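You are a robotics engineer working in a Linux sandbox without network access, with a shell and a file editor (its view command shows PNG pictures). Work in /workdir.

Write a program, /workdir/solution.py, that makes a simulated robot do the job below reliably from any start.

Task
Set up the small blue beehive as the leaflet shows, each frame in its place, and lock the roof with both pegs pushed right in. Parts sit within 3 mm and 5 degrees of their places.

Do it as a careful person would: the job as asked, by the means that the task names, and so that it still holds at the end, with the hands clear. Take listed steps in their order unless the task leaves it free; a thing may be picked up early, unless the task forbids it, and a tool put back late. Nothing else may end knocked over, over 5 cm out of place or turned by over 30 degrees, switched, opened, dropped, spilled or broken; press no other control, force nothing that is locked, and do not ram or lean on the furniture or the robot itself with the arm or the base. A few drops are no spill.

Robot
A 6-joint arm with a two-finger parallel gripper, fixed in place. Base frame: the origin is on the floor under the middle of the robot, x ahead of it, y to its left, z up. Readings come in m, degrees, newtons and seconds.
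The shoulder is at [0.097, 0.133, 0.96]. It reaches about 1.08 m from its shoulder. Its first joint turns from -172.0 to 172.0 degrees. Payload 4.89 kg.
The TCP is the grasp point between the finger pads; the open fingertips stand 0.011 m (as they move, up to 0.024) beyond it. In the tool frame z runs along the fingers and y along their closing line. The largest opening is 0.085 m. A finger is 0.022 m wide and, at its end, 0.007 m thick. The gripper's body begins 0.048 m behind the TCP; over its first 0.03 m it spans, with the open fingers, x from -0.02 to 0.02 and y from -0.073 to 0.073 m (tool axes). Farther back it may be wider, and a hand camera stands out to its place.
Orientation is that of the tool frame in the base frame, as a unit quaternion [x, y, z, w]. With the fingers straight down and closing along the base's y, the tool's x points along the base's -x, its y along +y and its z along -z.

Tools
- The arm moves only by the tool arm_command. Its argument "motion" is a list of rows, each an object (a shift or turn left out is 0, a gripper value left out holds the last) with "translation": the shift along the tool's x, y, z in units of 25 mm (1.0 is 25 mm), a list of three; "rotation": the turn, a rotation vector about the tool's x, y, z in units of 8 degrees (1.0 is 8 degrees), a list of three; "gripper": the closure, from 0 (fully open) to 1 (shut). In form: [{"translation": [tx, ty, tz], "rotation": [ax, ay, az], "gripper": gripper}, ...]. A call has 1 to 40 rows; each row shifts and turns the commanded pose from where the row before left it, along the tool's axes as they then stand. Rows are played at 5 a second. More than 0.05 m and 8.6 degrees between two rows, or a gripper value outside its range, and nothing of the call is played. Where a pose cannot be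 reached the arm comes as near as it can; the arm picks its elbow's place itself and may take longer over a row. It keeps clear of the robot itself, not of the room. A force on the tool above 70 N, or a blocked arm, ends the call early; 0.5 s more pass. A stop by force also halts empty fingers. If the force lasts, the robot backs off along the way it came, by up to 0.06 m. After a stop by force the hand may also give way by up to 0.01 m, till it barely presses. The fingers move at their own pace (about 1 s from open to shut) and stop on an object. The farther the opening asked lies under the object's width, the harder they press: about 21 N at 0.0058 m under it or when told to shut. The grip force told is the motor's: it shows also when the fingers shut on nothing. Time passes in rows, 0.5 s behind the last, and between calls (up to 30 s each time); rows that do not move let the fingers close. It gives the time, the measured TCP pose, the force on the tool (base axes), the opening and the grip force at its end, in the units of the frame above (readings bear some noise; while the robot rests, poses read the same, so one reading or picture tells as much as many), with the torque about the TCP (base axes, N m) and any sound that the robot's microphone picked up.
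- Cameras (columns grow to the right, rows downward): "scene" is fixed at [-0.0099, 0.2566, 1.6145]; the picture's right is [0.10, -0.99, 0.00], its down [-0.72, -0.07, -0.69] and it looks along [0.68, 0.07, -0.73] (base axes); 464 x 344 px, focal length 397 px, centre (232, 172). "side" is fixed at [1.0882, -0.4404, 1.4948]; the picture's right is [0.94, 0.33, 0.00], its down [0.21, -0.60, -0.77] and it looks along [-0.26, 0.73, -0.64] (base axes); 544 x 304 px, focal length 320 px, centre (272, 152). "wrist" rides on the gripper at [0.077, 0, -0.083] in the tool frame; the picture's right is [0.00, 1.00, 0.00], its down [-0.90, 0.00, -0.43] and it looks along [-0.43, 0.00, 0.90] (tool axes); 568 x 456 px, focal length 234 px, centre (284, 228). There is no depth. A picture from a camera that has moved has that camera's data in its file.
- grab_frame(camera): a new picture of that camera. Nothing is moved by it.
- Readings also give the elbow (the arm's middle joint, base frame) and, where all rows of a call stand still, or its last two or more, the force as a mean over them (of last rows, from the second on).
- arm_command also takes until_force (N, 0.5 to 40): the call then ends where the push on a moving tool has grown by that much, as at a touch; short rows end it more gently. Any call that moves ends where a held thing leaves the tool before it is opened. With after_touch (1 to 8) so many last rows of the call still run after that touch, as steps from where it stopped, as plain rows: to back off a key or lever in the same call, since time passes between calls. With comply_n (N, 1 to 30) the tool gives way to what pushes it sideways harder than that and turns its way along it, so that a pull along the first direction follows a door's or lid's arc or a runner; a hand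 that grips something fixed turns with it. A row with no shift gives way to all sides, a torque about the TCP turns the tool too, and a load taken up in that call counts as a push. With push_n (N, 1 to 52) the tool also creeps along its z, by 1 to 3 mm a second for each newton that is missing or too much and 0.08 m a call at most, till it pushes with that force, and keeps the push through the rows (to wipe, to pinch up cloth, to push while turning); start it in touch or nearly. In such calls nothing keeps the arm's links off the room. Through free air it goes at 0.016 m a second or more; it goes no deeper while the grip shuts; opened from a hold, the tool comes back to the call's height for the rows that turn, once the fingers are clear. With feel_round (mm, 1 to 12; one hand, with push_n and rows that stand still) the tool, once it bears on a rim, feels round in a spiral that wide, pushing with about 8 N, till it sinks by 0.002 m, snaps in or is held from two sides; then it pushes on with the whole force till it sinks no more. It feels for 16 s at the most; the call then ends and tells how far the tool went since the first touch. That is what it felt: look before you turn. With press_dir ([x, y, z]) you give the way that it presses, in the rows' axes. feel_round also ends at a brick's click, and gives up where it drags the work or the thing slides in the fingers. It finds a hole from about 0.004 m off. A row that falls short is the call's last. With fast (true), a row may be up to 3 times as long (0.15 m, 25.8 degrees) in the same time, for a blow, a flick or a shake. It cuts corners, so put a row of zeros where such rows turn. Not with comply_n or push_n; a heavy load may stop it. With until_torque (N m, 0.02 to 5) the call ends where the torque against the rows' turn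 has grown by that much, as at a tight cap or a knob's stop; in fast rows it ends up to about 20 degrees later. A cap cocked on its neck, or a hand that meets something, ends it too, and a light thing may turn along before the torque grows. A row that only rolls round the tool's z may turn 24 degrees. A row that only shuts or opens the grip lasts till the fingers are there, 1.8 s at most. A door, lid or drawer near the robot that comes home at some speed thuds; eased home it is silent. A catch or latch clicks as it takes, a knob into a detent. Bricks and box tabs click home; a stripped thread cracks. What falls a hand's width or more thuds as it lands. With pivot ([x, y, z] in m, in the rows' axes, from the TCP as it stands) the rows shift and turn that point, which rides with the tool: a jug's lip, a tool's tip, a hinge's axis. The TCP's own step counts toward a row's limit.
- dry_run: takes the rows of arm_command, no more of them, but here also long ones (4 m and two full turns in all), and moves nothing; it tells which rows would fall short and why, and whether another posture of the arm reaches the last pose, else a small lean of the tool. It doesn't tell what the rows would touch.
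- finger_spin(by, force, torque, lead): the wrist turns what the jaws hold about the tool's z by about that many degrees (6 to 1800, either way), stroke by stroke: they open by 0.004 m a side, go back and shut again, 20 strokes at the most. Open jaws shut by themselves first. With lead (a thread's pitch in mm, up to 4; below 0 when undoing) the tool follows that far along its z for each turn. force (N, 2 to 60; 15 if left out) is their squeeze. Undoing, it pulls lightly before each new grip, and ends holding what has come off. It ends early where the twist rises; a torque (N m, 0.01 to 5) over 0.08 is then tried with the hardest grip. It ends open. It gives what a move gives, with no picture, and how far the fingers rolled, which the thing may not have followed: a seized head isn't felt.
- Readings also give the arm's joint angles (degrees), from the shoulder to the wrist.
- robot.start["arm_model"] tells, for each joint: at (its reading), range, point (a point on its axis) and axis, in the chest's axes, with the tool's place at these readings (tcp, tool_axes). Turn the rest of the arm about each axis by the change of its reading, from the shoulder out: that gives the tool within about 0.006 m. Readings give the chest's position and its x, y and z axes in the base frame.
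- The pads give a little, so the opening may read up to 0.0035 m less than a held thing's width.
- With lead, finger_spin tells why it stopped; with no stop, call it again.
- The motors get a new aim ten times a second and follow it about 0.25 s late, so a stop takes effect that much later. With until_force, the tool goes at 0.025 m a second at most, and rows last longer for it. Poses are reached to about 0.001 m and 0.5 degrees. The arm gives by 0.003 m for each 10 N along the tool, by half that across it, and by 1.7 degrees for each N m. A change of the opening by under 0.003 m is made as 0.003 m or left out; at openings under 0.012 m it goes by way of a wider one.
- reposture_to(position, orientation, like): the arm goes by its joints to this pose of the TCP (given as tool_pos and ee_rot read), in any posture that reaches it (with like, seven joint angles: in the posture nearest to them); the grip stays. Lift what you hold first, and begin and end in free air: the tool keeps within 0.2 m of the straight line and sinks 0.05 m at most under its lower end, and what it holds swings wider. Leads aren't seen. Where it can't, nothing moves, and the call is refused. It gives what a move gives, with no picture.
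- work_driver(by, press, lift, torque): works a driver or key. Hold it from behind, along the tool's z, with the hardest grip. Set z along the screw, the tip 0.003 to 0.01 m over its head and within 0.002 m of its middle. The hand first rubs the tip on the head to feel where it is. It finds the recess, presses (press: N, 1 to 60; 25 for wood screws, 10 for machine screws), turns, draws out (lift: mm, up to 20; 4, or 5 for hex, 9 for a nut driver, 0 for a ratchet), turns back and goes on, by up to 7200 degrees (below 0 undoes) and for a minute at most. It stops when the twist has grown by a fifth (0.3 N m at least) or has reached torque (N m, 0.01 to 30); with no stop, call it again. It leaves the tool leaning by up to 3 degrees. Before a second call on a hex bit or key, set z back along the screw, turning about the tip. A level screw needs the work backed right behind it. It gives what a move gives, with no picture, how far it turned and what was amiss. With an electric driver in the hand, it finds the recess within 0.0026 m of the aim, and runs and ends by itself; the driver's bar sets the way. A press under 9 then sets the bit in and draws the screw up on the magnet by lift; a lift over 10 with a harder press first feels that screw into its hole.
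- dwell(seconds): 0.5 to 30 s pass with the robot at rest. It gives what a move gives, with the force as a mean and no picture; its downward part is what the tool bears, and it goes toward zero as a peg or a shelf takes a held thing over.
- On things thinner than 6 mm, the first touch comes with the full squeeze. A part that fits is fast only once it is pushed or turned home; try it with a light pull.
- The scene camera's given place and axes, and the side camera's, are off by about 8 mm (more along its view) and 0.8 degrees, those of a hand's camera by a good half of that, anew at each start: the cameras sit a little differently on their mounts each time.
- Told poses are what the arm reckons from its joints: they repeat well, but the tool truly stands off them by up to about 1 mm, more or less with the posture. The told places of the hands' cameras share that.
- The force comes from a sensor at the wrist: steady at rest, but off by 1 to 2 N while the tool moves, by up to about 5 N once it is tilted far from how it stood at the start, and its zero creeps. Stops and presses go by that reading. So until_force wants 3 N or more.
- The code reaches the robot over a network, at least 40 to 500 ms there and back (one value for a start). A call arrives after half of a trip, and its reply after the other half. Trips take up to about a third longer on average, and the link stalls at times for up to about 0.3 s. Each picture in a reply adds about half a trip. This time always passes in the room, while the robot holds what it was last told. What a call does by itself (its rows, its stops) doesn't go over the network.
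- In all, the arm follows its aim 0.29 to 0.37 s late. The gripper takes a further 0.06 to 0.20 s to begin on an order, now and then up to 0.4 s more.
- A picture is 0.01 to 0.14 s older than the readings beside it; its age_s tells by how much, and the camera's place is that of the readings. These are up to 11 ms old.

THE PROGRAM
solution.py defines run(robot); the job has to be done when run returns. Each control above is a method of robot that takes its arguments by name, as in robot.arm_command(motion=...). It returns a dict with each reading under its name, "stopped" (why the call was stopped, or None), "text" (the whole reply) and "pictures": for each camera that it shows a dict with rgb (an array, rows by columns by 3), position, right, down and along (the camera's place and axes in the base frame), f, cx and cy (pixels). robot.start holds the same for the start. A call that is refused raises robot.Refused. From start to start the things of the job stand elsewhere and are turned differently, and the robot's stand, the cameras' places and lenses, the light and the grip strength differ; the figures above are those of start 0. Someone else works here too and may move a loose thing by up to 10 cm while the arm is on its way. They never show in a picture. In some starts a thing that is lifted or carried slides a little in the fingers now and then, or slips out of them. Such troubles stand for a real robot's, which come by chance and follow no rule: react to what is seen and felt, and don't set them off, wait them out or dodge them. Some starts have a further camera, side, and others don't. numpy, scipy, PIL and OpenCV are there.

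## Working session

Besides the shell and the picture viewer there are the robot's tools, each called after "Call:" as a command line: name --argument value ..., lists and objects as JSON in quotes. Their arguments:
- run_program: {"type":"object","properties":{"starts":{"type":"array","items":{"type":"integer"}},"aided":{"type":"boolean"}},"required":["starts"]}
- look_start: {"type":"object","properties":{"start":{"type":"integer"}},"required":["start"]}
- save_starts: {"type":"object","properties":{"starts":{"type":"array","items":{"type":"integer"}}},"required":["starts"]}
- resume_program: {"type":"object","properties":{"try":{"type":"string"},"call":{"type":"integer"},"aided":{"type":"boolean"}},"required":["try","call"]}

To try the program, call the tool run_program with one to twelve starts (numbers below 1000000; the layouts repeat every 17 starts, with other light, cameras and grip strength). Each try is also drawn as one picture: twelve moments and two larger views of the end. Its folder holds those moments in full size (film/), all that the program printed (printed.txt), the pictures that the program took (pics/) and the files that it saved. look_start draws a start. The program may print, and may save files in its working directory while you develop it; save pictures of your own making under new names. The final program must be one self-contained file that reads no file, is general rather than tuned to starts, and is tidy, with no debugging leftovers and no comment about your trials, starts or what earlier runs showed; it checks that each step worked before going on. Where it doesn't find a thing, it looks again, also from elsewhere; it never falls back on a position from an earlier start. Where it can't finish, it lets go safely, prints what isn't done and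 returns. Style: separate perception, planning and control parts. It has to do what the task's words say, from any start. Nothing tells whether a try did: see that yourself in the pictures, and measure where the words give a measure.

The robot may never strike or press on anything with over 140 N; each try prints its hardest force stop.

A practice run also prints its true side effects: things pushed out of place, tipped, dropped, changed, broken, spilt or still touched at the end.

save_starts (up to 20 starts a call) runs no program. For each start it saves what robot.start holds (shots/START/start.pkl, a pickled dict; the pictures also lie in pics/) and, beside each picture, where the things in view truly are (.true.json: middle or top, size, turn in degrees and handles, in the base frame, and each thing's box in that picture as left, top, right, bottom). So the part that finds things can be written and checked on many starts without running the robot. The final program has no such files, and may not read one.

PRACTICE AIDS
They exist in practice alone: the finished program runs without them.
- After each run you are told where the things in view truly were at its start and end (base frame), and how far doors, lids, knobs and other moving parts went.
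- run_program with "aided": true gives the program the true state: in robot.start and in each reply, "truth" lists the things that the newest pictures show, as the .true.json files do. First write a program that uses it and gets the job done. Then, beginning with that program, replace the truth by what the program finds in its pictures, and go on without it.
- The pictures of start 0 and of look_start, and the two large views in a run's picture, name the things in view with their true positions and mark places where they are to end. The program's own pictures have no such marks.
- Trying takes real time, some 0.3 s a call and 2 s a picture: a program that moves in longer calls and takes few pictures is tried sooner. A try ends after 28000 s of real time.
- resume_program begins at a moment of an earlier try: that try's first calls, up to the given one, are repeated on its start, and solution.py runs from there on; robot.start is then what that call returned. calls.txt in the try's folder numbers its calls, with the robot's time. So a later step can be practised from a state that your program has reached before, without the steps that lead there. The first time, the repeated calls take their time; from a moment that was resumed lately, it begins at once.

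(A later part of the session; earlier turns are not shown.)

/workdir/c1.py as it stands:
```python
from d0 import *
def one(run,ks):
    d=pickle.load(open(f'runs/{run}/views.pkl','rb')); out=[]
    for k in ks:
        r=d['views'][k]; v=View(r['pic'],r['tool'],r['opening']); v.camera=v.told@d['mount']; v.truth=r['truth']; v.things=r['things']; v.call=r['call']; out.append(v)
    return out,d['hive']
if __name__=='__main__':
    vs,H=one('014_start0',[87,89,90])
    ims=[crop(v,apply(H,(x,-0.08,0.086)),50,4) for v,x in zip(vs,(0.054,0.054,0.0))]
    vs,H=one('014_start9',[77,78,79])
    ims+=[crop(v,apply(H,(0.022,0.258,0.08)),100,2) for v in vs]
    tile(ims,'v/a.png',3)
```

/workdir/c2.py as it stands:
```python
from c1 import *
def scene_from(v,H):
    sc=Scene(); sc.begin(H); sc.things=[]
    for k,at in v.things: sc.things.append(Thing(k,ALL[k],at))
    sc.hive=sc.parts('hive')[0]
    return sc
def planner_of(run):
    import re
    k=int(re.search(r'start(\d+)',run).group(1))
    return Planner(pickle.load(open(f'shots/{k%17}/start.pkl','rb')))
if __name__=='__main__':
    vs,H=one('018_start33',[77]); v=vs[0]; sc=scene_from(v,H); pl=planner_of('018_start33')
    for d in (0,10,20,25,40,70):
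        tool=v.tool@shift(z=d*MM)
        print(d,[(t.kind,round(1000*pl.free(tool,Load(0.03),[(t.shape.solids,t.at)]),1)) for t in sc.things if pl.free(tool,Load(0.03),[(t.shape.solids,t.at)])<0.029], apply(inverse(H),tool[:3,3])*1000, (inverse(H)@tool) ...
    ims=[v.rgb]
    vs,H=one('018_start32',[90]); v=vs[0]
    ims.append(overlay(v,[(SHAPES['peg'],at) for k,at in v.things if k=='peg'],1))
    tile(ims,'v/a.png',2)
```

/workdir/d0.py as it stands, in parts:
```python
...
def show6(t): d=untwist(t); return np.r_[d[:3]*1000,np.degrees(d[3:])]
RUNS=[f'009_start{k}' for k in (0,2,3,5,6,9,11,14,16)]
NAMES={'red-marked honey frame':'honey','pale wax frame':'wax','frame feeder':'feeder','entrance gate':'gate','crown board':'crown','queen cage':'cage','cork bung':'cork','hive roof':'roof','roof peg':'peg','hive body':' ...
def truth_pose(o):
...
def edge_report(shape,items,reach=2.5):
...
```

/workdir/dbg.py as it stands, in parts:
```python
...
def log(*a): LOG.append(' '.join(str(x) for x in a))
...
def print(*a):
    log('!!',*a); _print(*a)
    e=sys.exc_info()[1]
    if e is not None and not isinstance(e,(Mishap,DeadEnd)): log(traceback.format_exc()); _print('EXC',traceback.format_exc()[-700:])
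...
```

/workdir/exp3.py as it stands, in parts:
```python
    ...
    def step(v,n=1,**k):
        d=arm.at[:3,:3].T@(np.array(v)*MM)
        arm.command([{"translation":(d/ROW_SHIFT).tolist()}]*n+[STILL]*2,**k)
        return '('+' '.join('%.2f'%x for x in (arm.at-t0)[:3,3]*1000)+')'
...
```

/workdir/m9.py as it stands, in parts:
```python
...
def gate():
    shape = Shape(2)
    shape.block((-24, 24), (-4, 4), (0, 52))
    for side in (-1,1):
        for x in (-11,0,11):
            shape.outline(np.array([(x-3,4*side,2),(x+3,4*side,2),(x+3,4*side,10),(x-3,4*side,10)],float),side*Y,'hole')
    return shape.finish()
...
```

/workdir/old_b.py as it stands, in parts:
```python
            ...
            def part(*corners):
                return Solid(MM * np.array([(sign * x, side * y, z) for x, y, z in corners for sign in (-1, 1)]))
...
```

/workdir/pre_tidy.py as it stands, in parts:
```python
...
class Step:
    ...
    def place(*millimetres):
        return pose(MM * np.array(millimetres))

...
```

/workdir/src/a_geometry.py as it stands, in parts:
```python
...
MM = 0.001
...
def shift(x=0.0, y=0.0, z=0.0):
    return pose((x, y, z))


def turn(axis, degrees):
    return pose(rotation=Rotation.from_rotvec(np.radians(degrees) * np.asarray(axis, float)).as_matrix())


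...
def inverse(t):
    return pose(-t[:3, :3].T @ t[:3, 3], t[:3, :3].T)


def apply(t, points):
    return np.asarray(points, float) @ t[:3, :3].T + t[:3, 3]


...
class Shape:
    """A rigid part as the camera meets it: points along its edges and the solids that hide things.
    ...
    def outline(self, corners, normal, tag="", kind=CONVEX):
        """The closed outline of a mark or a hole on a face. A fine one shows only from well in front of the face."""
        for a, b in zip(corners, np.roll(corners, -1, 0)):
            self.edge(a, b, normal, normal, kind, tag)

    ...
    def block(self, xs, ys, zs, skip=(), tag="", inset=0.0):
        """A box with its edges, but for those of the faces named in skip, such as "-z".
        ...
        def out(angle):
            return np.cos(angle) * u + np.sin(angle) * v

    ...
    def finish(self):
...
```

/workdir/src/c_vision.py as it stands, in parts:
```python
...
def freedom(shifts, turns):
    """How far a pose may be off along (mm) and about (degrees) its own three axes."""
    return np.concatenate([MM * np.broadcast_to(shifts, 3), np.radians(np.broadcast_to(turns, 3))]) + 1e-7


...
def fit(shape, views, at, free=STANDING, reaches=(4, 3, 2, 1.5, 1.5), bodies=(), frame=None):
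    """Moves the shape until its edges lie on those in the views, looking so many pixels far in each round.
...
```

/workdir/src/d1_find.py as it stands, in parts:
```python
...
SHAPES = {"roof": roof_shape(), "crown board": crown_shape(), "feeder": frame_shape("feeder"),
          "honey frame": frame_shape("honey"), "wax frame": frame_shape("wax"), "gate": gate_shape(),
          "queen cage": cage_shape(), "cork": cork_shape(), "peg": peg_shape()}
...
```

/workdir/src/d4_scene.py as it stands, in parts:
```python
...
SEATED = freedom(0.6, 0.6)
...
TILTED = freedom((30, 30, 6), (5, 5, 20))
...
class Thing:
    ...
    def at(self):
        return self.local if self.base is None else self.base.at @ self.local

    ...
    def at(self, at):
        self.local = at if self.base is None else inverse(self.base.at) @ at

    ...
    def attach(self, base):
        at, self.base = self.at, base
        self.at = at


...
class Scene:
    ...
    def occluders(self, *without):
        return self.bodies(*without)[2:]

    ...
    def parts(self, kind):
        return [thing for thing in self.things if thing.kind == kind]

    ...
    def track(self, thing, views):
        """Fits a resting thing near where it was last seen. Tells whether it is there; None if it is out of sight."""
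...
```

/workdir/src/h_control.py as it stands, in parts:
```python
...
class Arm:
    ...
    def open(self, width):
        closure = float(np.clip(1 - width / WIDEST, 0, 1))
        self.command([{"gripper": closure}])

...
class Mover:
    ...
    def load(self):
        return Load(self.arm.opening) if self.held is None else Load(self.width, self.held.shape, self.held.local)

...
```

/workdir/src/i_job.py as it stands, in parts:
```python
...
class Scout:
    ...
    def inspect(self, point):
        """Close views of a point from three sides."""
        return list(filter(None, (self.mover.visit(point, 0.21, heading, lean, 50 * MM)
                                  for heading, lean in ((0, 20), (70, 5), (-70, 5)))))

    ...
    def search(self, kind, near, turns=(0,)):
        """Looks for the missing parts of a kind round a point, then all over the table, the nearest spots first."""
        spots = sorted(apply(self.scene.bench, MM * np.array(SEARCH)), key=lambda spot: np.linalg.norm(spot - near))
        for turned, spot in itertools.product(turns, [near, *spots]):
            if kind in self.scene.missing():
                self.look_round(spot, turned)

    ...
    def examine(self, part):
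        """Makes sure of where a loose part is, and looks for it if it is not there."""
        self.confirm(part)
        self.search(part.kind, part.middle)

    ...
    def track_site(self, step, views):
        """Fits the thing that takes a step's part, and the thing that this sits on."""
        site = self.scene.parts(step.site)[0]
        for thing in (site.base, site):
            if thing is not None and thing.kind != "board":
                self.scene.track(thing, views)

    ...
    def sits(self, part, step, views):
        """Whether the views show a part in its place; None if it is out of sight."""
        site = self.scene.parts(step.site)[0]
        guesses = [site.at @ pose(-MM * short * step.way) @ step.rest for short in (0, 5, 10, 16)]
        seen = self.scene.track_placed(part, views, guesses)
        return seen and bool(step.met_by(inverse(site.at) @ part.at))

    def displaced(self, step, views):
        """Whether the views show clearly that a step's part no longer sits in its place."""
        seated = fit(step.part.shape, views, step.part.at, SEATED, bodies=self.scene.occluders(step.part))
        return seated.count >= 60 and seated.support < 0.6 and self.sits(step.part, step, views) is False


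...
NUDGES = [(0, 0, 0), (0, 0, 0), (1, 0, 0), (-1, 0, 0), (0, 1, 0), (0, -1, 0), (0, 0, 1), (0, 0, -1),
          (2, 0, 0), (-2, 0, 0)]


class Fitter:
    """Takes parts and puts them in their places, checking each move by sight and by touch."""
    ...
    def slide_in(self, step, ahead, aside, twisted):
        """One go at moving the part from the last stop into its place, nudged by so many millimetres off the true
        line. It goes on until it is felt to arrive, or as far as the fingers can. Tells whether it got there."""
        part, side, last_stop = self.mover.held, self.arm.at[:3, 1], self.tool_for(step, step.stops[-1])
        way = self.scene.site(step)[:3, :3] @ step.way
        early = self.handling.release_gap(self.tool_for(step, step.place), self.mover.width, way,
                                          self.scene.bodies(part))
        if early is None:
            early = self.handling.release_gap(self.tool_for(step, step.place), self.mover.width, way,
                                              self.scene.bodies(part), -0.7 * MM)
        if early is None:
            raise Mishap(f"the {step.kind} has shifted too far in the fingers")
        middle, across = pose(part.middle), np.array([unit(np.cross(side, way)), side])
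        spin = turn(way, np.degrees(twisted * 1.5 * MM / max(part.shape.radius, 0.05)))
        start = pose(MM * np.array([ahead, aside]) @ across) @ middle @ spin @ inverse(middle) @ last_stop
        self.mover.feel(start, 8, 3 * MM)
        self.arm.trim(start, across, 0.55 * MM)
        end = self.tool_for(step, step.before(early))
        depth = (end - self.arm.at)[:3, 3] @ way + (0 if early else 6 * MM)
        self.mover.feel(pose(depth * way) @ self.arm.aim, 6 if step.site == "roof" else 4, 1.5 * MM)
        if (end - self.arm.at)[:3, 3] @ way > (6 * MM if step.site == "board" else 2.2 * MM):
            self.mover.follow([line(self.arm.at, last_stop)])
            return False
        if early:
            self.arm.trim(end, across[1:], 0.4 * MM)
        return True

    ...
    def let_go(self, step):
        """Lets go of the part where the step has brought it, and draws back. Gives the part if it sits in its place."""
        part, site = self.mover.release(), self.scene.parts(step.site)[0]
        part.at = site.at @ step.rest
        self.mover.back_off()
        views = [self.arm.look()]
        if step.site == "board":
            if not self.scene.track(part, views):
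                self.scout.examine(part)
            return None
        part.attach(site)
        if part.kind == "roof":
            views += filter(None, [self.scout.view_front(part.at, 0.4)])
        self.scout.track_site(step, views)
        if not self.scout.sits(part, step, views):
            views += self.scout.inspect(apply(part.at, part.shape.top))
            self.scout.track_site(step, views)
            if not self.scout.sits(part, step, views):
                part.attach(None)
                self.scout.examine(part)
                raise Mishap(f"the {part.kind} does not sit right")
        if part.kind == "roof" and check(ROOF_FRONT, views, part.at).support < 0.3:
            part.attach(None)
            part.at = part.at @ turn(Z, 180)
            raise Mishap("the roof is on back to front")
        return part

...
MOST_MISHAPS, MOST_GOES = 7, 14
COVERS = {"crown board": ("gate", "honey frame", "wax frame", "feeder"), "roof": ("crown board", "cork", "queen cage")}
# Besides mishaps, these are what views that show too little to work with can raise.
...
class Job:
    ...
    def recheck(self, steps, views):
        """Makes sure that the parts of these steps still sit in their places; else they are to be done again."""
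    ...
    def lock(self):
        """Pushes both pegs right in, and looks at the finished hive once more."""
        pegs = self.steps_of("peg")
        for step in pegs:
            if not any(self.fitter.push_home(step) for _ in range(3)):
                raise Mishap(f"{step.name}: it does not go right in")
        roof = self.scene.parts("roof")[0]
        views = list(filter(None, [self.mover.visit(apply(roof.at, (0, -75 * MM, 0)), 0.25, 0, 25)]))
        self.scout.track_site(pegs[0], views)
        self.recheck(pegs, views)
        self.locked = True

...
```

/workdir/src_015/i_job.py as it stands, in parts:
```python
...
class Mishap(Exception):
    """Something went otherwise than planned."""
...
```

View /workdir/v/a.png

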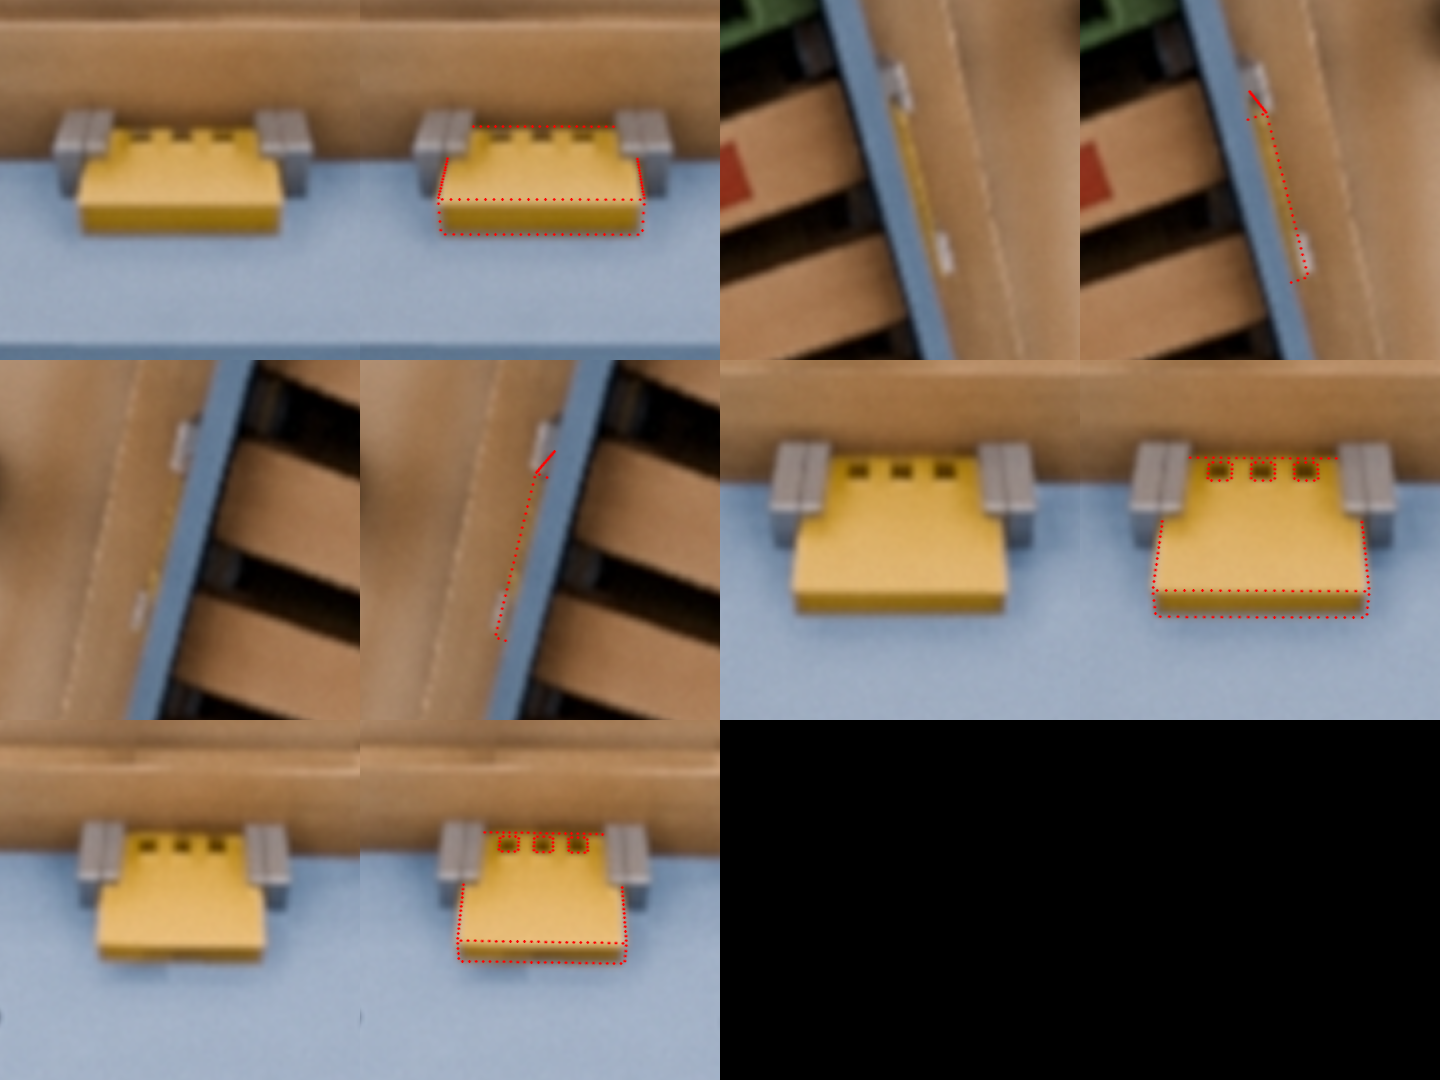

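```bash
cd /workdir && sed -n '/^class Shape/,$p' src/a_geometry.py; cat > u2.py <<'E'
from c2 import *
items=[]; items2=[]
for f in sorted(glob.glob('runs/024_*/views.pkl'))+sorted(glob.glob('runs/023_*/views.pkl'))[:6]:
    run=f.split('/')[1]
    d=pickle.load(open(f,'rb'))
    ks=[k for k,r in enumerate(d['views']) if k<62 and any(o['name']=='entrance gate' and o['tilt']<=1 for o in r['truth'] or [])]
    vs,H=one(run,ks)
    for v in vs:
        o=[o for o in v.truth if o['name']=='entrance gate'][0]; at=truth_pose(o)
        if np.linalg.norm(v.eye-at[:3,3])>0.26 or v.opening<0.0495 and v.opening>0.046: continue
        sc=scene_from(v,H) if any(n=='hive' for n,_ in v.things) else None
        if sc is None: continue
        bodies=[(t.shape.solids,t.at) for t in sc.things if t.kind!='gate']
        (items if at[2,3]-H[2,3]<0.005 else items2).append((v,at,bodies))
print(len(items),len(items2))
edge_report(SHAPES['gate'],items); print(); edge_report(SHAPES['gate'],items2)
E
python u2.py
```

```text
class Shape:
    """A rigid part as the camera meets it: points along its edges and the solids that hide things.

    All measures are given in millimetres, in the part's own frame.
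    """

    CONVEX, THIN, CONCAVE, SMOOTH, FINE = range(5)
    SHARP = (CONVEX, THIN)

    def __init__(self, spacing):
        self.spacing = spacing
        self.solids = []
        self.rows = []
        self.tags = []
        self.straight = np.zeros((0, 2, 3))

    def edge(self, a, b, normal, other, kind=CONVEX, tag=""):
        """A straight edge between the faces with these two outward normals."""
        a, b = np.array(a, float), np.array(b, float)
        length = np.linalg.norm(b - a)
        count = max(1, int(round(length / self.spacing)))
        for share in (np.arange(count) + 0.5) / count:
            self.rows.append([*(MM * (a + share * (b - a))), *unit(b - a), *unit(normal), *unit(other),
                              kind, len(self.tags)])
        self.tags.append(tag)
        if kind in self.SHARP and length > 10:
            self.straight = np.vstack([self.straight, [[MM * a, MM * b]]])

    def outline(self, corners, normal, tag="", kind=CONVEX):
        """The closed outline of a mark or a hole on a face. A fine one shows only from well in front of the face."""
        for a, b in zip(corners, np.roll(corners, -1, 0)):
            self.edge(a, b, normal, normal, kind, tag)

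    def ring(self, centre, axis, radius, solid_side=False, tag=""):
        """A round edge on the face that the axis stands on."""
        axis = np.array(axis, float)
        u = unit(np.cross(axis, X if abs(axis[0]) < 0.9 else Y))
        v = np.cross(axis, u)
        count = max(24, int(2 * np.pi * radius / self.spacing))
        for angle in np.arange(count) * 2 * np.pi / count:
            out = np.cos(angle) * u + np.sin(angle) * v
            self.rows.append([*(MM * (np.array(centre) + radius * out)), *np.cross(axis, out), *axis,
                              *(out if solid_side else axis), self.CONVEX, len(self.tags)])
        self.tags.append(tag)

    def block(self, xs, ys, zs, skip=(), tag="", inset=0.0):
        """A box with its edges, but for those of the faces named in skip, such as "-z".

        The inset is the radius of rounded edges; they are then taken at the middle of the rounding.
        """
        limits = np.array([xs, ys, zs], float)
        self.solids.append(box(*(limits + 0.3 * inset * np.array([1, -1]))))
        for along in range(3):
            i, j = (along + 1) % 3, (along + 2) % 3
            for si, sj in itertools.product((0, 1), repeat=2):
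                if "-+"[si] + "xyz"[i] in skip or "-+"[sj] + "xyz"[j] in skip:
                    continue
                ni, nj = np.eye(3)[i] * (2 * si - 1), np.eye(3)[j] * (2 * sj - 1)
                ends = np.zeros((2, 3))
                ends[:, along] = limits[along] + inset * np.array([1, -1])
                ends[:, i], ends[:, j] = limits[i, si], limits[j, sj]
                self.edge(*(ends - 0.3 * inset * (ni + nj)), ni, nj, tag=tag)

    def plate(self, x, y, zs, tag=""):
        """A thin, flat box. Where a narrow side is barely seen, it is the farther edge of that side that shows."""
        self.solids.append(box((-x, x), (-y, y), zs))
        for z, face in zip(zs, (-Z, Z)):
            corners = rectangle(x, y, z)
            for a, b in zip(corners, np.roll(corners, -1, 0)):
                self.edge(a, b, face, np.cross(b - a, Z), self.THIN, tag)

    def rod(self, a, b, radius, ends, tag=""):
        """A cylinder from a to b with its contours; ends gives the radius of each end's round edge, if it shows."""
        a, b = np.array(a, float), np.array(b, float)
        axis = unit(b - a)
        u = unit(np.cross(axis, X if abs(axis[0]) < 0.9 else Y))
        v = np.cross(axis, u)

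        def out(angle):
            return np.cos(angle) * u + np.sin(angle) * v

        step = 2 * np.pi / 36
        for angle in np.arange(36) * step:
            self.edge(a + radius * out(angle), b + radius * out(angle),
                      out(angle - step / 2), out(angle + step / 2), self.SMOOTH, tag)
        for end, sign, end_radius in zip((a, b), (-1, 1), ends):
            if end_radius:
                self.ring(end, sign * axis, end_radius, True, tag)
        self.solids.append(Solid([MM * (end + radius * out(angle)) for end in (a, b)
                                  for angle in np.arange(12) * np.pi / 6]))

    def finish(self):
        table = np.array(self.rows).reshape(-1, 14)
        self.points, self.tangents, self.normals, self.others = np.split(table[:, :12], 4, axis=1)
        self.kinds, self.edges = table[:, 12].astype(int), table[:, 13].astype(int)
        self.point_tags = np.array(self.tags)[self.edges]
        self.corners = np.vstack([solid.corners for solid in self.solids])
        self.middle = (self.corners.min(0) + self.corners.max(0)) / 2
        self.top = np.array([*self.middle[:2], self.corners[:, 2].max()])
        self.radius = np.linalg.norm(self.corners - self.middle, axis=1).max()
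        return self

    def only(self, *tags):
        """The same part with only the edges that bear these tags."""
        part = Shape(self.spacing)
        part.solids, part.tags = self.solids, self.tags
        part.rows = [row for row in self.rows if self.tags[row[-1]] in tags]
        return part.finish()

    def surface(self):
        return np.vstack([solid.surface(2.5 * self.spacing * MM) for solid in self.solids])

    def facing(self, eye):
        """Which edge points are turned towards an eye given in the part's frame."""
        sight = unit(eye - self.points)
        one = np.einsum("ij,ij->i", sight, self.normals)
        two = np.einsum("ij,ij->i", sight, self.others)
        return np.choose(self.kinds, [np.maximum(one, two) > 0.05, (one > 0) != ((two > 0) & (two < 0.35)),
                                      np.minimum(one, two) > 0.05, one * two <= 0, one > 0.45])


def hidden(eye, points, bodies, margin=-0.25 * MM):
    """Which points are hidden from the eye by any of the bodies, each a list of solids with a pose."""
    out = np.zeros(len(points), bool)
    if len(points) == 0:
        return out
    for solids, at in bodies:
        back = inverse(at)
        local_eye, local = apply(back, eye), apply(back, points)
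        rays = unit(local - local_eye)
        for solid in solids:
            to_middle = solid.middle - local_eye
            near = ~out & (to_middle @ to_middle - (rays @ to_middle) ** 2 < (solid.radius + abs(margin)) ** 2)
            if near.any():
                out[near] = solid.hides(local_eye, local[near], margin)
    return out


def room_at(points, bodies, enough=10 * MM):
    """How far each point is from the nearest of the bodies, but at most `enough`; below zero inside one."""
    room = np.full(len(points), enough)
    for solids, at in bodies:
        local = apply(inverse(at), points)
        for solid in solids:
            near = ((local > solid.low - enough) & (local < solid.high + enough)).all(1)
            room[near] = np.minimum(room[near], solid.distance(local[near]))
    return room


def apart(shape, one, other):
    """How far a part moves at most between two poses."""
    return np.linalg.norm(apply(one, shape.corners) - apply(other, shape.corners), axis=1).max()
47 147
  1 plate    dir x at [ 0. -4. 52.] -> [ 0.   -2.65 50.86] sd [3.   0.25 0.15] 47 rms 0.48
  3 plate    dir x at [ 0.  4. 52.] -> [ 0.    4.44 50.91] sd [3.   0.27 0.15] 47 rms 0.44
  6 plate    dir y at [-24.   0.  52.] -> [-23.84  -0.    51.85] sd [0.14 3.   0.39] 46 rms 0.68
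  7 plate    dir y at [24.  0. 52.] -> [24.79  0.   48.78] sd [0.14 3.   0.35] 47 rms 0.56
  8 plate    dir z at [-24.  -4.  26.] -> [-24.61  -1.23  26.  ] sd [0.28 1.4  3.  ] 47 rms 0.43
 10 plate    dir z at [24. -4. 26.] -> [25.58  3.64 26.  ] sd [0.23 1.03 3.  ] 47 rms 0.58

  0 plate    dir x at [ 0. -4.  0.] -> [ 0.   -3.72 -0.92] sd [3.   0.26 0.38] 22 rms 0.41
  1 plate    dir x at [ 0. -4. 52.] -> [-0.   -4.29 52.3 ] sd [3.   0.03 0.1 ] 137 rms 0.60
  3 plate    dir x at [ 0.  4. 52.] -> [-0.    3.64 51.25] sd [3.   0.03 0.1 ] 129 rms 0.41
  4 plate    dir y at [-24.   0.   0.] -> [-23.53  -0.     0.22] sd [0.24 3.   2.96] 5 rms 0.59
  5 plate    dir y at [24.  0.  0.] -> [23.54  0.    0.51] sd [0.2  3.   2.95] 9 rms 0.26
  6 plate    dir y at [-24.   0.  52.] -> [-24.04  -0.    51.96] sd [0.03 3.   0.08] 137 rms 0.81
  7 plate    dir y at [24.  0. 52.] -> [23.82 -0.   51.41] sd [0.03 3.   0.1 ] 136 rms 0.78
  8 plate    dir z at [-24.  -4.  26.] -> [-24.12  -4.13  26.  ] sd [0.08 0.05 3.  ] 64 rms 0.80
  9 plate    dir z at [-24.   4.  26.] -> [-23.08   3.85  26.  ] sd [0.15 0.07 3.  ] 41 rms 0.51
 10 plate    dir z at [24. -4. 26.] -> [24.2  -4.37 26.  ] sd [0.08 0.05 3.  ] 63 rms 0.64
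 11 plate    dir z at [24.  4. 26.] -> [22.81  4.05 26.  ] sd [0.15 0.08 3.  ] 36 rms 0.44
 13 hole     dir z at [-8. -4.  6.] -> [-8.2  -2.02  6.  ] sd [0.17 2.65 3.  ] 19 rms 0.66
 14 hole     dir x at [-11.  -4.  10.] -> [-11.    -3.77   8.64] sd [3.  1.4 1.7] 19 rms 0.43
 15 hole     dir z at [-14.  -4.   6.] -> [-13.6  -2.6   6. ] sd [0.28 2.66 3.  ] 19 rms 0.59
 17 hole     dir z at [ 3. -4.  6.] -> [ 2.94 -2.16  6.  ] sd [0.12 2.66 3.  ] 19 rms 0.64
 18 hole     dir x at [ 0. -4. 10.] -> [-0.   -3.41  8.13] sd [3.   1.39 1.68] 19 rms 0.44
 19 hole     dir z at [-3. -4.  6.] -> [-2.62 -3.04  6.  ] sd [0.1  2.67 3.  ] 19 rms 0.52
 21 hole     dir z at [14. -4.  6.] -> [14.44 -1.23  6.  ] sd [0.3  2.62 3.  ] 19 rms 0.69
 22 hole     dir x at [11. -4. 10.] -> [11.   -3.63  8.48] sd [3.   1.39 1.69] 19 rms 0.40
 23 hole     dir z at [ 8. -4.  6.] -> [ 8.35 -2.85  6.  ] sd [0.19 2.7  3.  ] 19 rms 0.55
```

```bash
cd /workdir && cat >> u2.py <<'E'
def gshape(inset,t=4,h=52,w=24):
    shape = Shape(2)
    shape.block((-w, w), (-t, t), (0, h), tag="plate",inset=inset)
    for side, x in itertools.product((-1, 1), (-11, 0, 11)):
        corners = np.array([(x + dx, t * side, z) for dx, z in ((-3, 2), (3, 2), (3, 10), (-3, 10))])
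        shape.outline(corners, side * Y, "hole", Shape.FINE)
    return shape.finish()
for args in [(0,),(0.8,),(1.5,),(2.2,),(3,),(0,3.5),(0,3.5,51.5,23.5)]:
    s=gshape(*args); out=[]
    for it in (items,items2[::2]):
        F=[fit(s,[v],at,freedom(1.0,1.0),bodies=b) for v,at,b in it]
        sup=np.array([f.support for f in F if f.count>30]); off=np.array([show6(inverse(at)@f.at) for f,(v,at,b) in zip(F,it) if f.count>30])
        out.append(f'{sup.mean():.3f} p10 {np.percentile(sup,10):.2f} off {off.mean(0)}')
    print(args,out)
E
python u2.py | tail -7
```

```text
(0,) ['0.992 p10 0.99 off [-0.06 -0.49 -0.68 -0.74  0.1  -0.02]', '0.887 p10 0.74 off [-0.01 -0.34 -0.37  0.1  -0.   -0.05]']
(0.8,) ['1.000 p10 1.00 off [-0.05 -1.18  0.11 -0.41  0.09  0.01]', '0.885 p10 0.70 off [ 0.06 -0.22  0.    0.07 -0.14 -0.05]']
(1.5,) ['0.999 p10 1.00 off [-0.02 -1.56  0.69 -0.06  0.04  0.01]', '0.906 p10 0.76 off [ 0.03 -0.17  0.27 -0.03 -0.1   0.03]']
(2.2,) ['0.942 p10 0.83 off [ 0.04 -1.55  1.03  0.36 -0.01 -0.01]', '0.857 p10 0.70 off [-0.03  0.01  0.42  0.16 -0.03  0.03]']
(3,) ['0.806 p10 0.71 off [-0.03 -1.    1.01  0.75  0.02  0.  ]', '0.671 p10 0.50 off [ 0.04  0.26  0.16  0.15 -0.08 -0.01]']
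(0, 3.5) ['0.999 p10 1.00 off [-0.04 -0.35 -0.43  0.01  0.07  0.06]', '0.906 p10 0.75 off [ 0.03 -0.2  -0.38 -0.07 -0.05 -0.01]']
(0, 3.5, 51.5, 23.5) ['0.994 p10 0.99 off [-0.01 -1.59  0.78  0.03  0.04  0.  ]', '0.906 p10 0.78 off [-0.01 -0.18  0.42 -0.04 -0.12  0.01]']
```

```bash
cd /workdir && cat > u3.py <<'E'
from c2 import *
import re
PLAY=freedom((1,1,0.6),(2,1,2))
for f in sorted(glob.glob('runs/024_*/log.txt'))+sorted(glob.glob('runs/023_*/log.txt')):
    run=f.split('/')[1]; t=open(f).read()
    m=re.search(r'== crown board.*\n\s+track hive v\[(\d+), (\d+), (\d+)\]',t); ks=[int(x) for x in m.groups()]
    k0=int(re.search(r'track_placed gate v\[(\d+)',t).group(1))
    vs,H=one(run,[k0,k0+1]+ks+[ks[-1]+1])
    out=[]
    for views,sv in ((vs[:1],vs[1]),(vs[2:5],vs[4])):
        sc=scene_from(sv,H); gate=sc.parts('gate')[0]; b=sc.occluders(gate)
        if len(views)>1: sc.track(sc.hive,views)
        for dz in (0,-5):
            g=sc.hive.at@shift(0,-0.072,0.012+dz*MM)
            if gate.at[:3,1]@g[:3,1]<0: g=g@turn(Z,180)
            a=fit(gate.shape,views,g,SEATED,bodies=b); p=fit(gate.shape,views,g,PLAY,bodies=b); c=fit(gate.shape,views,g,TILTED,(8,6,5,4,3,2,1.5,1.5),b)
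            mid=lambda x:np.linalg.norm(apply(x.at,gate.shape.middle)-apply(g,gate.shape.middle))*1000
            out.append(f'{a.support:.2f} {p.support:.2f}({mid(p):.1f}) {c.support:.2f}({mid(c):4.1f})')
    print(run[4:],' | '.join(out))
E
python u3.py
```

```text
start101 0.90 0.93(0.9) 0.95( 1.0) | 0.74 0.66(0.4) 0.95( 4.1) | 0.78 0.64(1.1) 0.93( 6.6) | 0.91 0.95(1.6) 0.95( 1.9)
start77 0.94 0.99(0.7) 1.00( 1.1) | 0.75 0.75(1.4) 1.00( 4.2) | 0.94 0.94(0.7) 0.85( 7.8) | 0.87 0.80(2.0) 0.85( 4.1)
start78 1.00 1.00(0.7) 1.00( 1.4) | 0.72 0.74(1.1) 0.82( 4.5) | 0.79 0.78(1.5) 1.00( 4.5) | 1.00 0.96(1.6) 1.00( 1.3)
start80 1.00 1.00(0.6) 1.00( 0.6) | 0.72 0.74(1.8) 0.98( 3.9) | 0.97 0.98(0.8) 0.95( 7.4) | 0.87 0.93(2.1) 0.94( 2.4)
start81 0.94 0.90(0.3) 0.89( 0.8) | 0.72 0.72(1.3) 0.94( 4.0) | 0.52 0.73(1.6) 0.88( 6.6) | 0.88 0.90(1.7) 0.88( 2.1)
start82 0.96 0.96(0.4) 0.95( 0.9) | 0.72 0.73(1.5) 1.00( 3.7) | 0.65 0.72(0.6) 0.81( 5.3) | 0.98 0.92(1.4) 0.80( 4.3)
start83 1.00 0.97(0.3) 1.00( 1.2) | 0.74 0.75(1.3) 1.00( 4.1) | 0.78 0.87(0.8) 0.83( 6.9) | 0.92 0.95(1.7) 0.97( 1.2)
start84 1.00 1.00(0.4) 1.00( 1.2) | 0.75 0.75(1.0) 0.83( 4.4) | 0.87 0.90(0.4) 0.99( 5.9) | 0.97 0.97(1.8) 0.99( 1.2)
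start85 0.74 0.85(0.6) 0.86( 1.3) | 0.74 0.76(0.8) 0.88( 4.2) | 0.55 0.66(2.1) 0.89( 5.3) | 0.72 0.88(2.1) 0.89( 1.1)
start86 0.79 0.79(0.7) 0.94( 0.8) | 0.74 0.72(1.3) 0.94( 4.1) | 0.63 0.72(1.1) 0.88( 5.4) | 0.88 0.90(1.4) 0.88( 1.6)
start90 0.94 0.94(0.2) 0.93( 1.1) | 0.72 0.73(1.1) 0.94( 3.9) | 0.56 0.71(0.8) 1.00( 5.0) | 1.00 1.00(1.7) 1.00( 0.3)
start94 0.77 0.77(0.2) 0.85( 0.3) | 0.72 0.71(0.8) 0.89( 5.4) | 0.78 0.77(1.6) 0.97( 5.3) | 0.90 0.92(1.9) 0.98( 0.7)
start63 1.00 1.00(0.4) 0.98( 1.0) | 0.73 0.73(1.6) 0.98( 4.0) | 0.87 0.87(0.3) 0.79( 9.4) | 0.68 0.77(1.1) 0.79( 4.5)
start64 0.77 0.77(0.3) 0.91( 0.4) | 0.75 0.75(0.9) 0.86( 4.5) | 0.72 0.68(0.8) 1.00( 4.7) | 1.00 1.00(1.6) 1.00( 0.5)
start65 0.96 0.94(0.3) 0.98( 1.3) | 0.73 0.74(1.0) 0.92( 4.3) | 0.74 0.78(1.3) 0.98( 4.7) | 0.98 0.97(1.5) 0.98( 0.4)
start66 0.86 0.87(0.2) 0.99( 0.8) | 0.73 0.76(1.1) 0.79( 4.6) | 0.83 0.68(1.9) 0.97( 3.9) | 0.90 0.90(1.7) 0.97( 1.3)
start67 0.84 0.92(0.4) 1.00( 0.6) | 0.71 0.71(1.2) 0.75( 4.8) | 0.95 0.97(1.6) 0.92( 3.4) | 0.96 1.00(1.3) 0.93( 2.8)
start68 0.95 0.94(0.2) 0.95( 1.2) | 0.74 0.75(1.0) 0.94( 4.1) | 0.68 0.73(0.1) 0.80( 5.7) | 0.87 0.87(1.4) 0.80( 3.3)
start69 0.77 0.80(0.2) 0.90( 0.7) | 0.74 0.73(0.9) 0.89( 3.7) | 0.54 0.70(0.4) 0.77( 5.0) | 0.89 0.86(1.9) 0.76( 2.4)
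start70 0.94 0.93(0.3) 1.00( 1.1) | 0.74 0.75(1.0) 1.00( 4.2) | 0.92 0.91(0.3) 0.85( 7.7) | 0.64 0.85(2.2) 0.85( 3.2)
start71 0.94 0.93(0.4) 0.95( 1.2) | 0.73 0.73(1.1) 0.94( 3.8) | 0.64 0.69(1.1) 0.87( 4.8) | 0.91 0.94(1.8) 0.86( 0.3)
start72 1.00 1.00(0.7) 1.00( 1.1) | 0.74 0.74(1.3) 1.00( 4.5) | 0.80 0.81(1.7) 0.99( 5.0) | 0.99 0.99(1.5) 0.99( 0.8)
start73 0.79 0.80(0.4) 0.90( 0.9) | 0.73 0.73(0.8) 0.95( 4.3) | 0.67 0.68(0.9) 0.99( 4.4) | 0.94 0.98(1.5) 0.95( 2.4)
start74 0.94 0.96(0.8) 0.97( 1.2) | 0.74 0.74(1.6) 0.96( 4.1) | 0.85 0.86(0.8) 0.93( 6.5) | 0.95 0.88(2.1) 0.93( 1.9)
```

```bash
cd /workdir && cat > u4.py <<'E'
from c2 import *
import re
def gshape(inset,t=4,h=52,w=24):
    shape = Shape(2)
    shape.block((-w, w), (-t, t), (0, h), tag="plate",inset=inset)
    for side, x in itertools.product((-1, 1), (-11, 0, 11)):
        corners = np.array([(x + dx, t * side, z) for dx, z in ((-3, 2), (3, 2), (3, 10), (-3, 10))])
        shape.outline(corners, side * Y, "hole", Shape.FINE)
    return shape.finish()
data=[]
for f in sorted(glob.glob('runs/024_*/log.txt'))+sorted(glob.glob('runs/023_*/log.txt')):
    run=f.split('/')[1]; t=open(f).read()
    m=re.search(r'== crown board.*\n\s+track hive v\[(\d+), (\d+), (\d+)\]',t); ks=[int(x) for x in m.groups()]
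    k0=int(re.search(r'track_placed gate v\[(\d+)',t).group(1))
    vs,H=one(run,[k0,k0+1]+ks+[ks[-1]+1])
    row=[]
    for views,sv in ((vs[:1],vs[1]),(vs[2:5],vs[4])):
        sc=scene_from(sv,H); gate=sc.parts('gate')[0]; b=sc.occluders(gate)
        if len(views)>1: sc.track(sc.hive,views)
        g=sc.hive.at@shift(0,-0.072,0.012)
        if gate.at[:3,1]@g[:3,1]<0: g=g@turn(Z,180)
        row.append((views,g,b))
    data.append(row)
for args in [(0,),(1.0,),(1.5,),(2,),(0,3.5),(1,3.7)]:
    s=gshape(*args); out=[]
    for j in (0,1):
        A=[];C=[];D=[]
        for row in data:
            views,g,b=row[j]
            A.append(fit(s,views,g,SEATED,bodies=b).support); c=fit(s,views,g,TILTED,(8,6,5,4,3,2,1.5,1.5),b); C.append(c.support)
            D.append(apply(inverse(g),apply(c.at,s.middle))-s.middle)
        D=np.array(D)*1000
        out.append(f'seated {np.mean(A):.2f} min {np.min(A):.2f} tilted {np.mean(C):.2f} dz {D[:,2].mean():.1f}±{D[:,2].std():.1f}')
    print(args,out)
E
python u4.py
```

```text
(0,) ['seated 0.91 min 0.74 tilted 0.95 dz -0.6±0.3', 'seated 0.75 min 0.52 tilted 0.91 dz -5.4±1.3']
(1.0,) ['seated 0.95 min 0.85 tilted 0.94 dz 0.8±0.3', 'seated 0.75 min 0.42 tilted 0.87 dz -4.9±1.6']
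(1.5,) ['seated 0.95 min 0.89 tilted 0.94 dz 2.0±0.4', 'seated 0.70 min 0.38 tilted 0.86 dz -4.7±1.6']
(2,) ['seated 0.84 min 0.75 tilted 0.95 dz 3.2±0.4', 'seated 0.68 min 0.44 tilted 0.84 dz -4.5±1.7']
(0, 3.5) ['seated 0.98 min 0.92 tilted 0.95 dz -0.2±0.2', 'seated 0.76 min 0.47 tilted 0.93 dz -5.3±1.4']
(1, 3.7) ['seated 0.96 min 0.91 tilted 0.94 dz 1.6±0.2', 'seated 0.74 min 0.59 tilted 0.87 dz -4.6±1.8']
```

```bash
cd /workdir && for s in 82 86 80; do echo "#### $s"; grep -n -B9 -A8 '^!!' runs/024_start$s/log.txt | cut -c1-170 | head -48; done
```

```text
#### 82
143-   plan cork in the round hole z1.0 cost 0.0 w28 open42 at [276.2 -198.2 0.2 0.0 0.0 -7.5]
144-   track cork v[60] True d=[0.2 -0.4 -0.0 -0.0 -0.0 0.0] 0.82/71
145-   #195 stopped=stopped in row 18: the force on the tool changed by as much as was asked; the commanded pose now lies on the row's line, as far along as the tool got 
146-   #195 feel False left=[0.4 -0.4 9.6 0.4 -0.1 -0.4] F=[ 0.1 -0.2  1.3] M=[0.01 0.04 0.01]
147-   #196 stopped=stopped in row 3: the force on the tool changed by as much as was asked; the commanded pose now lies on the row's line, as far along as the tool got F
148-   #196 feel False left=[0.4 -0.4 9.6 0.4 -0.1 -0.4] F=[0.  0.  0.8] M=[ 0.01 -0.01  0.01]
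149-   refit cork v[61, 62, 63] False d=[0.0 0.0 0.0 0.0 0.0 0.0] 0.10/216 0.11/215
150-   stray cork v[64, 65, 66, 67, 68] near [ 276. -199.] [ 250. -184.   11.] tilt 0
151-   refit cork v[64, 65, 66, 67, 68, 69, 70, 71] True d=[-0.3 0.4 -0.2 -0.0 -0.0 0.0] 0.81/545 0.88/531 0.57/717 0.60/716 0.87/534 0.88/533 0.52/731 0.47/683 0.48/691
152:!! cork in the round hole: the fingers met something at the cork
153-== cork in the round hole #221 t=549
154-   plan cork in the round hole z1.0 cost 0.0 w28 open42 at [249.8 -183.5 -0.2 -0.0 -0.0 -0.6]
155-   plan cork in the round hole z1.0 cost 0.0 w28 open42 at [249.8 -183.5 -0.2 -0.0 -0.0 -0.6]
156-   track cork v[72] True d=[-0.3 -0.4 0.0 -0.0 -0.0 0.0] 0.86/71
157-   #226 feel True left=[1.0 -0.1 -0.9 0.1 -0.1 -0.2] F=[-0.1 -0.3  0.6] M=[ 0.04 -0.03  0.02]
158-   track cork v[73] True d=[-0.1 -0.2 0.0 -0.0 -0.0 -0.0] 0.90/71
159-   #228 shut 27.7
160-   #229 feel True left=[0.8 -0.2 -0.5 0.0 0.0 0.0] F=[-0.1 -0.2 -0.3] M=[ 0.02 -0.03 -0.01]
--
261-   push True
262-   #326 shut 0.0
263-   track hive v[104] True d=[-0.1 0.2 0.0 0.0 0.0 0.2] 0.93/241
264-   track roof v[104] True d=[0.2 0.4 0.1 0.0 0.0 -0.3] 0.73/49
265-   #329 stopped=stopped in row 20: the force on the tool changed by as much as was asked; the commanded pose now lies on the row's line, as far along as the tool got 
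266-   #329 feel False left=[-1.6 0.2 2.3 -0.0 -0.2 0.0] F=[-1.1  0.5  0.5] M=[-0.15 -0.08 -0.06]
267-   push True
268-   track hive v[105] True d=[-0.1 -0.0 -0.0 0.0 -0.0 -0.1] 0.91/234
269-   track roof v[105] True d=[-0.2 -0.3 0.2 0.0 -0.0 0.0] 0.68/211 0.69/212 0.69/212 0.69/212
270:!! the hive is set up and locked
#### 86
178-   track crown board v[82] True d=[0.5 0.0 0.1 0.0 0.0 0.1] 0.81/277
179-   track_placed cork v[82] True d=[0.2 0.1 0.2 -0.2 -0.0 0.0] 0.90/71
180-   let_go True off=[0.2 0.1 0.2 -0.2 -0.0 0.0]
181-== queen cage in the slot #240 t=536
182-   plan queen cage on the board z0.1 cost 0.4 w30 open44 at [451.7 -154.7 -6.7 -1.3 86.0 1.4]
183-   track queen cage v[83] True d=[0.1 0.2 0.7 -0.5 0.0 0.0] 0.76/142
184-   #245 feel True left=[1.3 0.1 -1.0 0.3 -0.0 0.1] F=[ 0.2  1.3 -0.4] M=[-0.19  0.02  0.01]
185-   track queen cage v[84] True d=[-1.6 0.1 -2.7 0.5 -0.0 -0.0] 0.66/140 0.77/140 0.76/140 0.76/140
186-   refit queen cage v[85, 86, 87] True d=[1.0 -0.1 2.5 -0.5 0.0 0.0] 0.75/475 0.69/455 0.63/424 0.63/424 0.69/455 0.69/454
187:!! queen cage in the slot: the queen cage is not quite where it was
188-== queen cage in the slot #253 t=583
189-   plan queen cage on the board z0.1 cost 0.5 w30 open44 at [452.1 -154.6 -6.3 -1.6 86.0 1.8]
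190-   track queen cage v[88] True d=[-0.4 0.2 -0.9 0.3 -0.0 -0.0] 0.99/117
191-   #258 feel True left=[0.0 -1.6 -0.9 -0.0 -0.1 0.0] F=[ 0.7 -0.3  0.2] M=[0.05 0.11 0.01]
192-   track queen cage v[89] True d=[-0.5 -0.1 -1.1 0.4 -0.0 -0.0] 0.78/140
193-   #260 feel True left=[0.8 -0.8 -0.3 -0.0 -0.1 -0.1] F=[0.9 0.  0.1] M=[0.   0.14 0.02]
194-   track queen cage v[90] True d=[-0.3 0.1 -0.2 -0.2 -0.0 0.0] 0.71/140 0.75/140 0.74/140 0.61/140
195-   #262 shut 30.0
--
312-   push True
313-   #388 shut 0.0
314-   track hive v[127] True d=[-0.1 0.4 0.0 -0.0 0.0 0.1] 0.87/247
315-   track roof v[127] True d=[-0.1 -0.0 -0.1 0.0 -0.0 0.1] 0.89/63
316-   #391 stopped=stopped in row 20: the force on the tool changed by as much as was asked; the commanded pose now lies on the row's line, as far along as the tool got 
317-   #391 feel False left=[-3.5 -0.5 2.4 -0.3 0.4 -0.0] F=[ 0.3  0.8 -0.1] M=[-0.18  0.09 -0.02]
318-   push True
319-   track hive v[128] True d=[0.0 0.0 -0.0 0.0 -0.0 -0.1] 0.68/234 0.68/234 0.68/234 0.68/234
320-   track roof v[128] True d=[-0.2 -0.1 0.2 0.0 -0.0 -0.0] 0.92/204
321:!! the hive is set up and locked
#### 80
168-   track queen cage v[67] True d=[0.5 -0.1 0.0 0.0 0.0 0.1] 0.97/106
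169-   #210 feel True left=[0.3 0.4 -0.8 0.1 0.3 -0.1] F=[-0.5 -0.8 -0.1] M=[ 0.09 -0.06  0.01]
170-   track queen cage v[68] True d=[-0.5 -0.5 -0.0 -0.0 0.0 1.0] 0.79/108
171-   #212 feel True left=[0.4 0.2 -0.8 0.1 0.3 0.0] F=[-0.4 -1.3 -0.2] M=[ 0.16 -0.04  0.01]
172-   track queen cage v[69] True d=[-0.2 0.1 -0.1 -0.0 0.0 0.6] 0.91/108
173-   #214 shut 15.8
174-   #215 feel True left=[0.2 -0.1 -1.1 0.1 -0.0 -0.0] F=[-0.4 -1.3 -0.2] M=[ 0.16 -0.04 -0.01]
175-   #216 stopped=stopped in row 5: the held thing left the tool; the commanded pose is now the measured one F=[-0.3 -1.   0. ] M=[ 0.11 -0.02 -0.01] w=0.0 {}
176-   #216 follow False left=[217.9 417.1 -78.3 -0.3 0.9 -50.3]
177:!! queen cage in the slot: the queen cage slipped out
178-   recover held=queen cage holds=False part [ 417. -178.  106.]
179-   stray queen cage v[70, 71, 72, 73, 74] near [ 417. -178.] [ 417. -180.   30.] tilt 3
180-   refit queen cage v[70, 71, 72, 73, 74, 75, 76, 77] True d=[-2.3 3.4 -2.6 3.1 2.4 -0.3] 0.70/1003 0.85/1014 0.36/1246 0.36/1246 0.85/1014 0.85/1014
181-== queen cage in the slot #236 t=522
182-   plan queen cage in the slot z1.0 cost 0.0 w16 open30 at [417.9 -178.0 0.4 0.4 0.2 -50.5]
183-   track queen cage v[78] True d=[0.2 -0.3 0.0 0.0 0.0 -0.0] 0.96/106
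184-   #241 feel True left=[-0.7 0.3 -0.4 -0.1 -0.0 -0.1] F=[-0.1 -0.7  0.6] M=[ 0.09 -0.03  0.01]
185-   track queen cage v[79] True d=[-0.7 -0.1 -0.0 -0.0 0.0 1.4] 0.93/108
--
266-   push True
267-   #323 shut 0.0
268-   track hive v[104] True d=[-0.2 -0.1 -0.0 -0.0 0.0 0.2] 0.92/250
269-   track roof v[104] True d=[0.0 -0.4 0.0 -0.0 0.0 0.0] 0.89/63
270-   #326 stopped=stopped in row 20: the force on the tool changed by as much as was asked; the commanded pose now lies on the row's line, as far along as the tool got 
271-   #326 feel False left=[-3.0 -0.1 1.7 -0.2 -0.2 -0.0] F=[ 0.2 -1.6  0.3] M=[0.14 0.06 0.06]
272-   push True
273-   track hive v[105] True d=[0.2 0.2 -0.1 0.0 -0.0 -0.0] 0.91/234
274-   track roof v[105] True d=[0.0 -0.1 0.2 0.0 0.0 0.0] 0.83/208
275:!! the hive is set up and locked
```

```bash
cd /workdir && rm -rf src_024 && cp -r src src_024 && python - <<'E'
p='src/i_job.py'; s=open(p).read()
def rep(a,b):
    global s
    assert s.count(a)==1,a
    s=s.replace(a,b)
rep('''        """Whether the views show a part in its place; None if it is out of sight."""
        site = self.scene.parts(step.site)[0]
''','''        """Whether the views show a part in its place; None if it is out of sight."""
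        self.track_site(step, views)
        site = self.scene.parts(step.site)[0]
''')
rep('''    def displaced(self, step, views):
        """Whether the views show clearly that a step's part no longer sits in its place."""
        seated = fit(step.part.shape, views, step.part.at, SEATED, bodies=self.scene.occluders(step.part))
        return seated.count >= 60 and seated.support < 0.6 and self.sits(step.part, step, views) is False
''','''    def verify(self, part, step, views):
        """Whether a part sits in its place. Unless these views show it so, close ones are taken as well."""
        return (self.sits(part, step, views)
                or self.sits(part, step, views + self.inspect(apply(part.at, part.shape.top))))

    def displaced(self, step, views):
        """Whether a step's part has clearly left its place."""
        self.track_site(step, views)
        seated = fit(step.part.shape, views, step.part.at, SEATED, bodies=self.scene.occluders(step.part))
        return seated.count >= 60 and seated.support < 0.6 and self.verify(step.part, step, views) is False
''')
rep('''        self.scout.track_site(step, views)
        if not self.scout.sits(part, step, views):
            views += self.scout.inspect(apply(part.at, part.shape.top))
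            self.scout.track_site(step, views)
            if not self.scout.sits(part, step, views):
                part.attach(None)
                self.scout.examine(part)
                raise Mishap(f"the {part.kind} does not sit right")
''','''        if not self.scout.verify(part, step, views):
            part.attach(None)
            self.scout.examine(part)
            raise Mishap(f"the {part.kind} does not sit right")
''')
rep('''          (2, 0, 0), (-2, 0, 0)]
''','''          (2, 0, 0), (-2, 0, 0)]
# How far short of its place in each of these things a part may be felt to stop, and still count as there (mm).
SHORTFALL = {"hive": 2.2, "roof": 2.2, "crown board": 4.5, "board": 6}
''')
rep('''(6 * MM if step.site == "board" else 2.2 * MM):''','''SHORTFALL[step.site] * MM:''')
rep('''COVERS = {"crown board": ("gate", "honey frame",''','''COVERS = {"crown board": ("honey frame",''')
rep('''        self.scout.track_site(pegs[0], views)
        self.recheck(pegs, views)''','''        self.recheck(pegs, views)''')
open(p,'w').write(s)
E
python - <<'E'
import glob,re,collections
import numpy as np
D=collections.defaultdict(list)
for f in sorted(glob.glob('/workdir/runs/02[34]_*/log.txt')):
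    t=open(f).read()
    for blk in t.split('== ')[1:]:
        name=blk.split(' #')[0]
        L=[l for l in blk.split('\n') if 'feel ' in l]
        if 'let_go True' in blk:
            l=L[-1]; D[name].append((float(re.findall(r'left=\[(\S+) (\S+) (\S+)',l)[0][2]),'False' in l))
for k,v in D.items():
    a=np.array([x for x,st in v if st]); print(k,len(v),'stopped',len(a),a.size and (a.min(),a.mean().round(1),a.max()))
E
```

```text
gate in its guides 24 stopped 24 (np.float64(4.4), np.float64(5.2), np.float64(6.4))
honey frame in slot 1 24 stopped 0 0
honey frame in slot 4 24 stopped 24 (np.float64(5.2), np.float64(6.3), np.float64(7.6))
wax frame in slot 2 24 stopped 0 0
wax frame in slot 3 24 stopped 0 0
feeder in slot 5 24 stopped 0 0
crown board on the hive 24 stopped 24 (np.float64(5.1), np.float64(6.2), np.float64(7.2))
cork in the round hole 25 stopped 25 (np.float64(4.2), np.float64(6.0), np.float64(7.4))
queen cage in the slot 24 stopped 21 (np.float64(5.4), np.float64(6.9), np.float64(8.5))
roof on the hive 23 stopped 23 (np.float64(4.5), np.float64(5.9), np.float64(7.1))
left peg in 24 stopped 20 (np.float64(0.2), np.float64(1.9), np.float64(2.9))
right peg in 24 stopped 24 (np.float64(0.7), np.float64(2.2), np.float64(3.5))
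```

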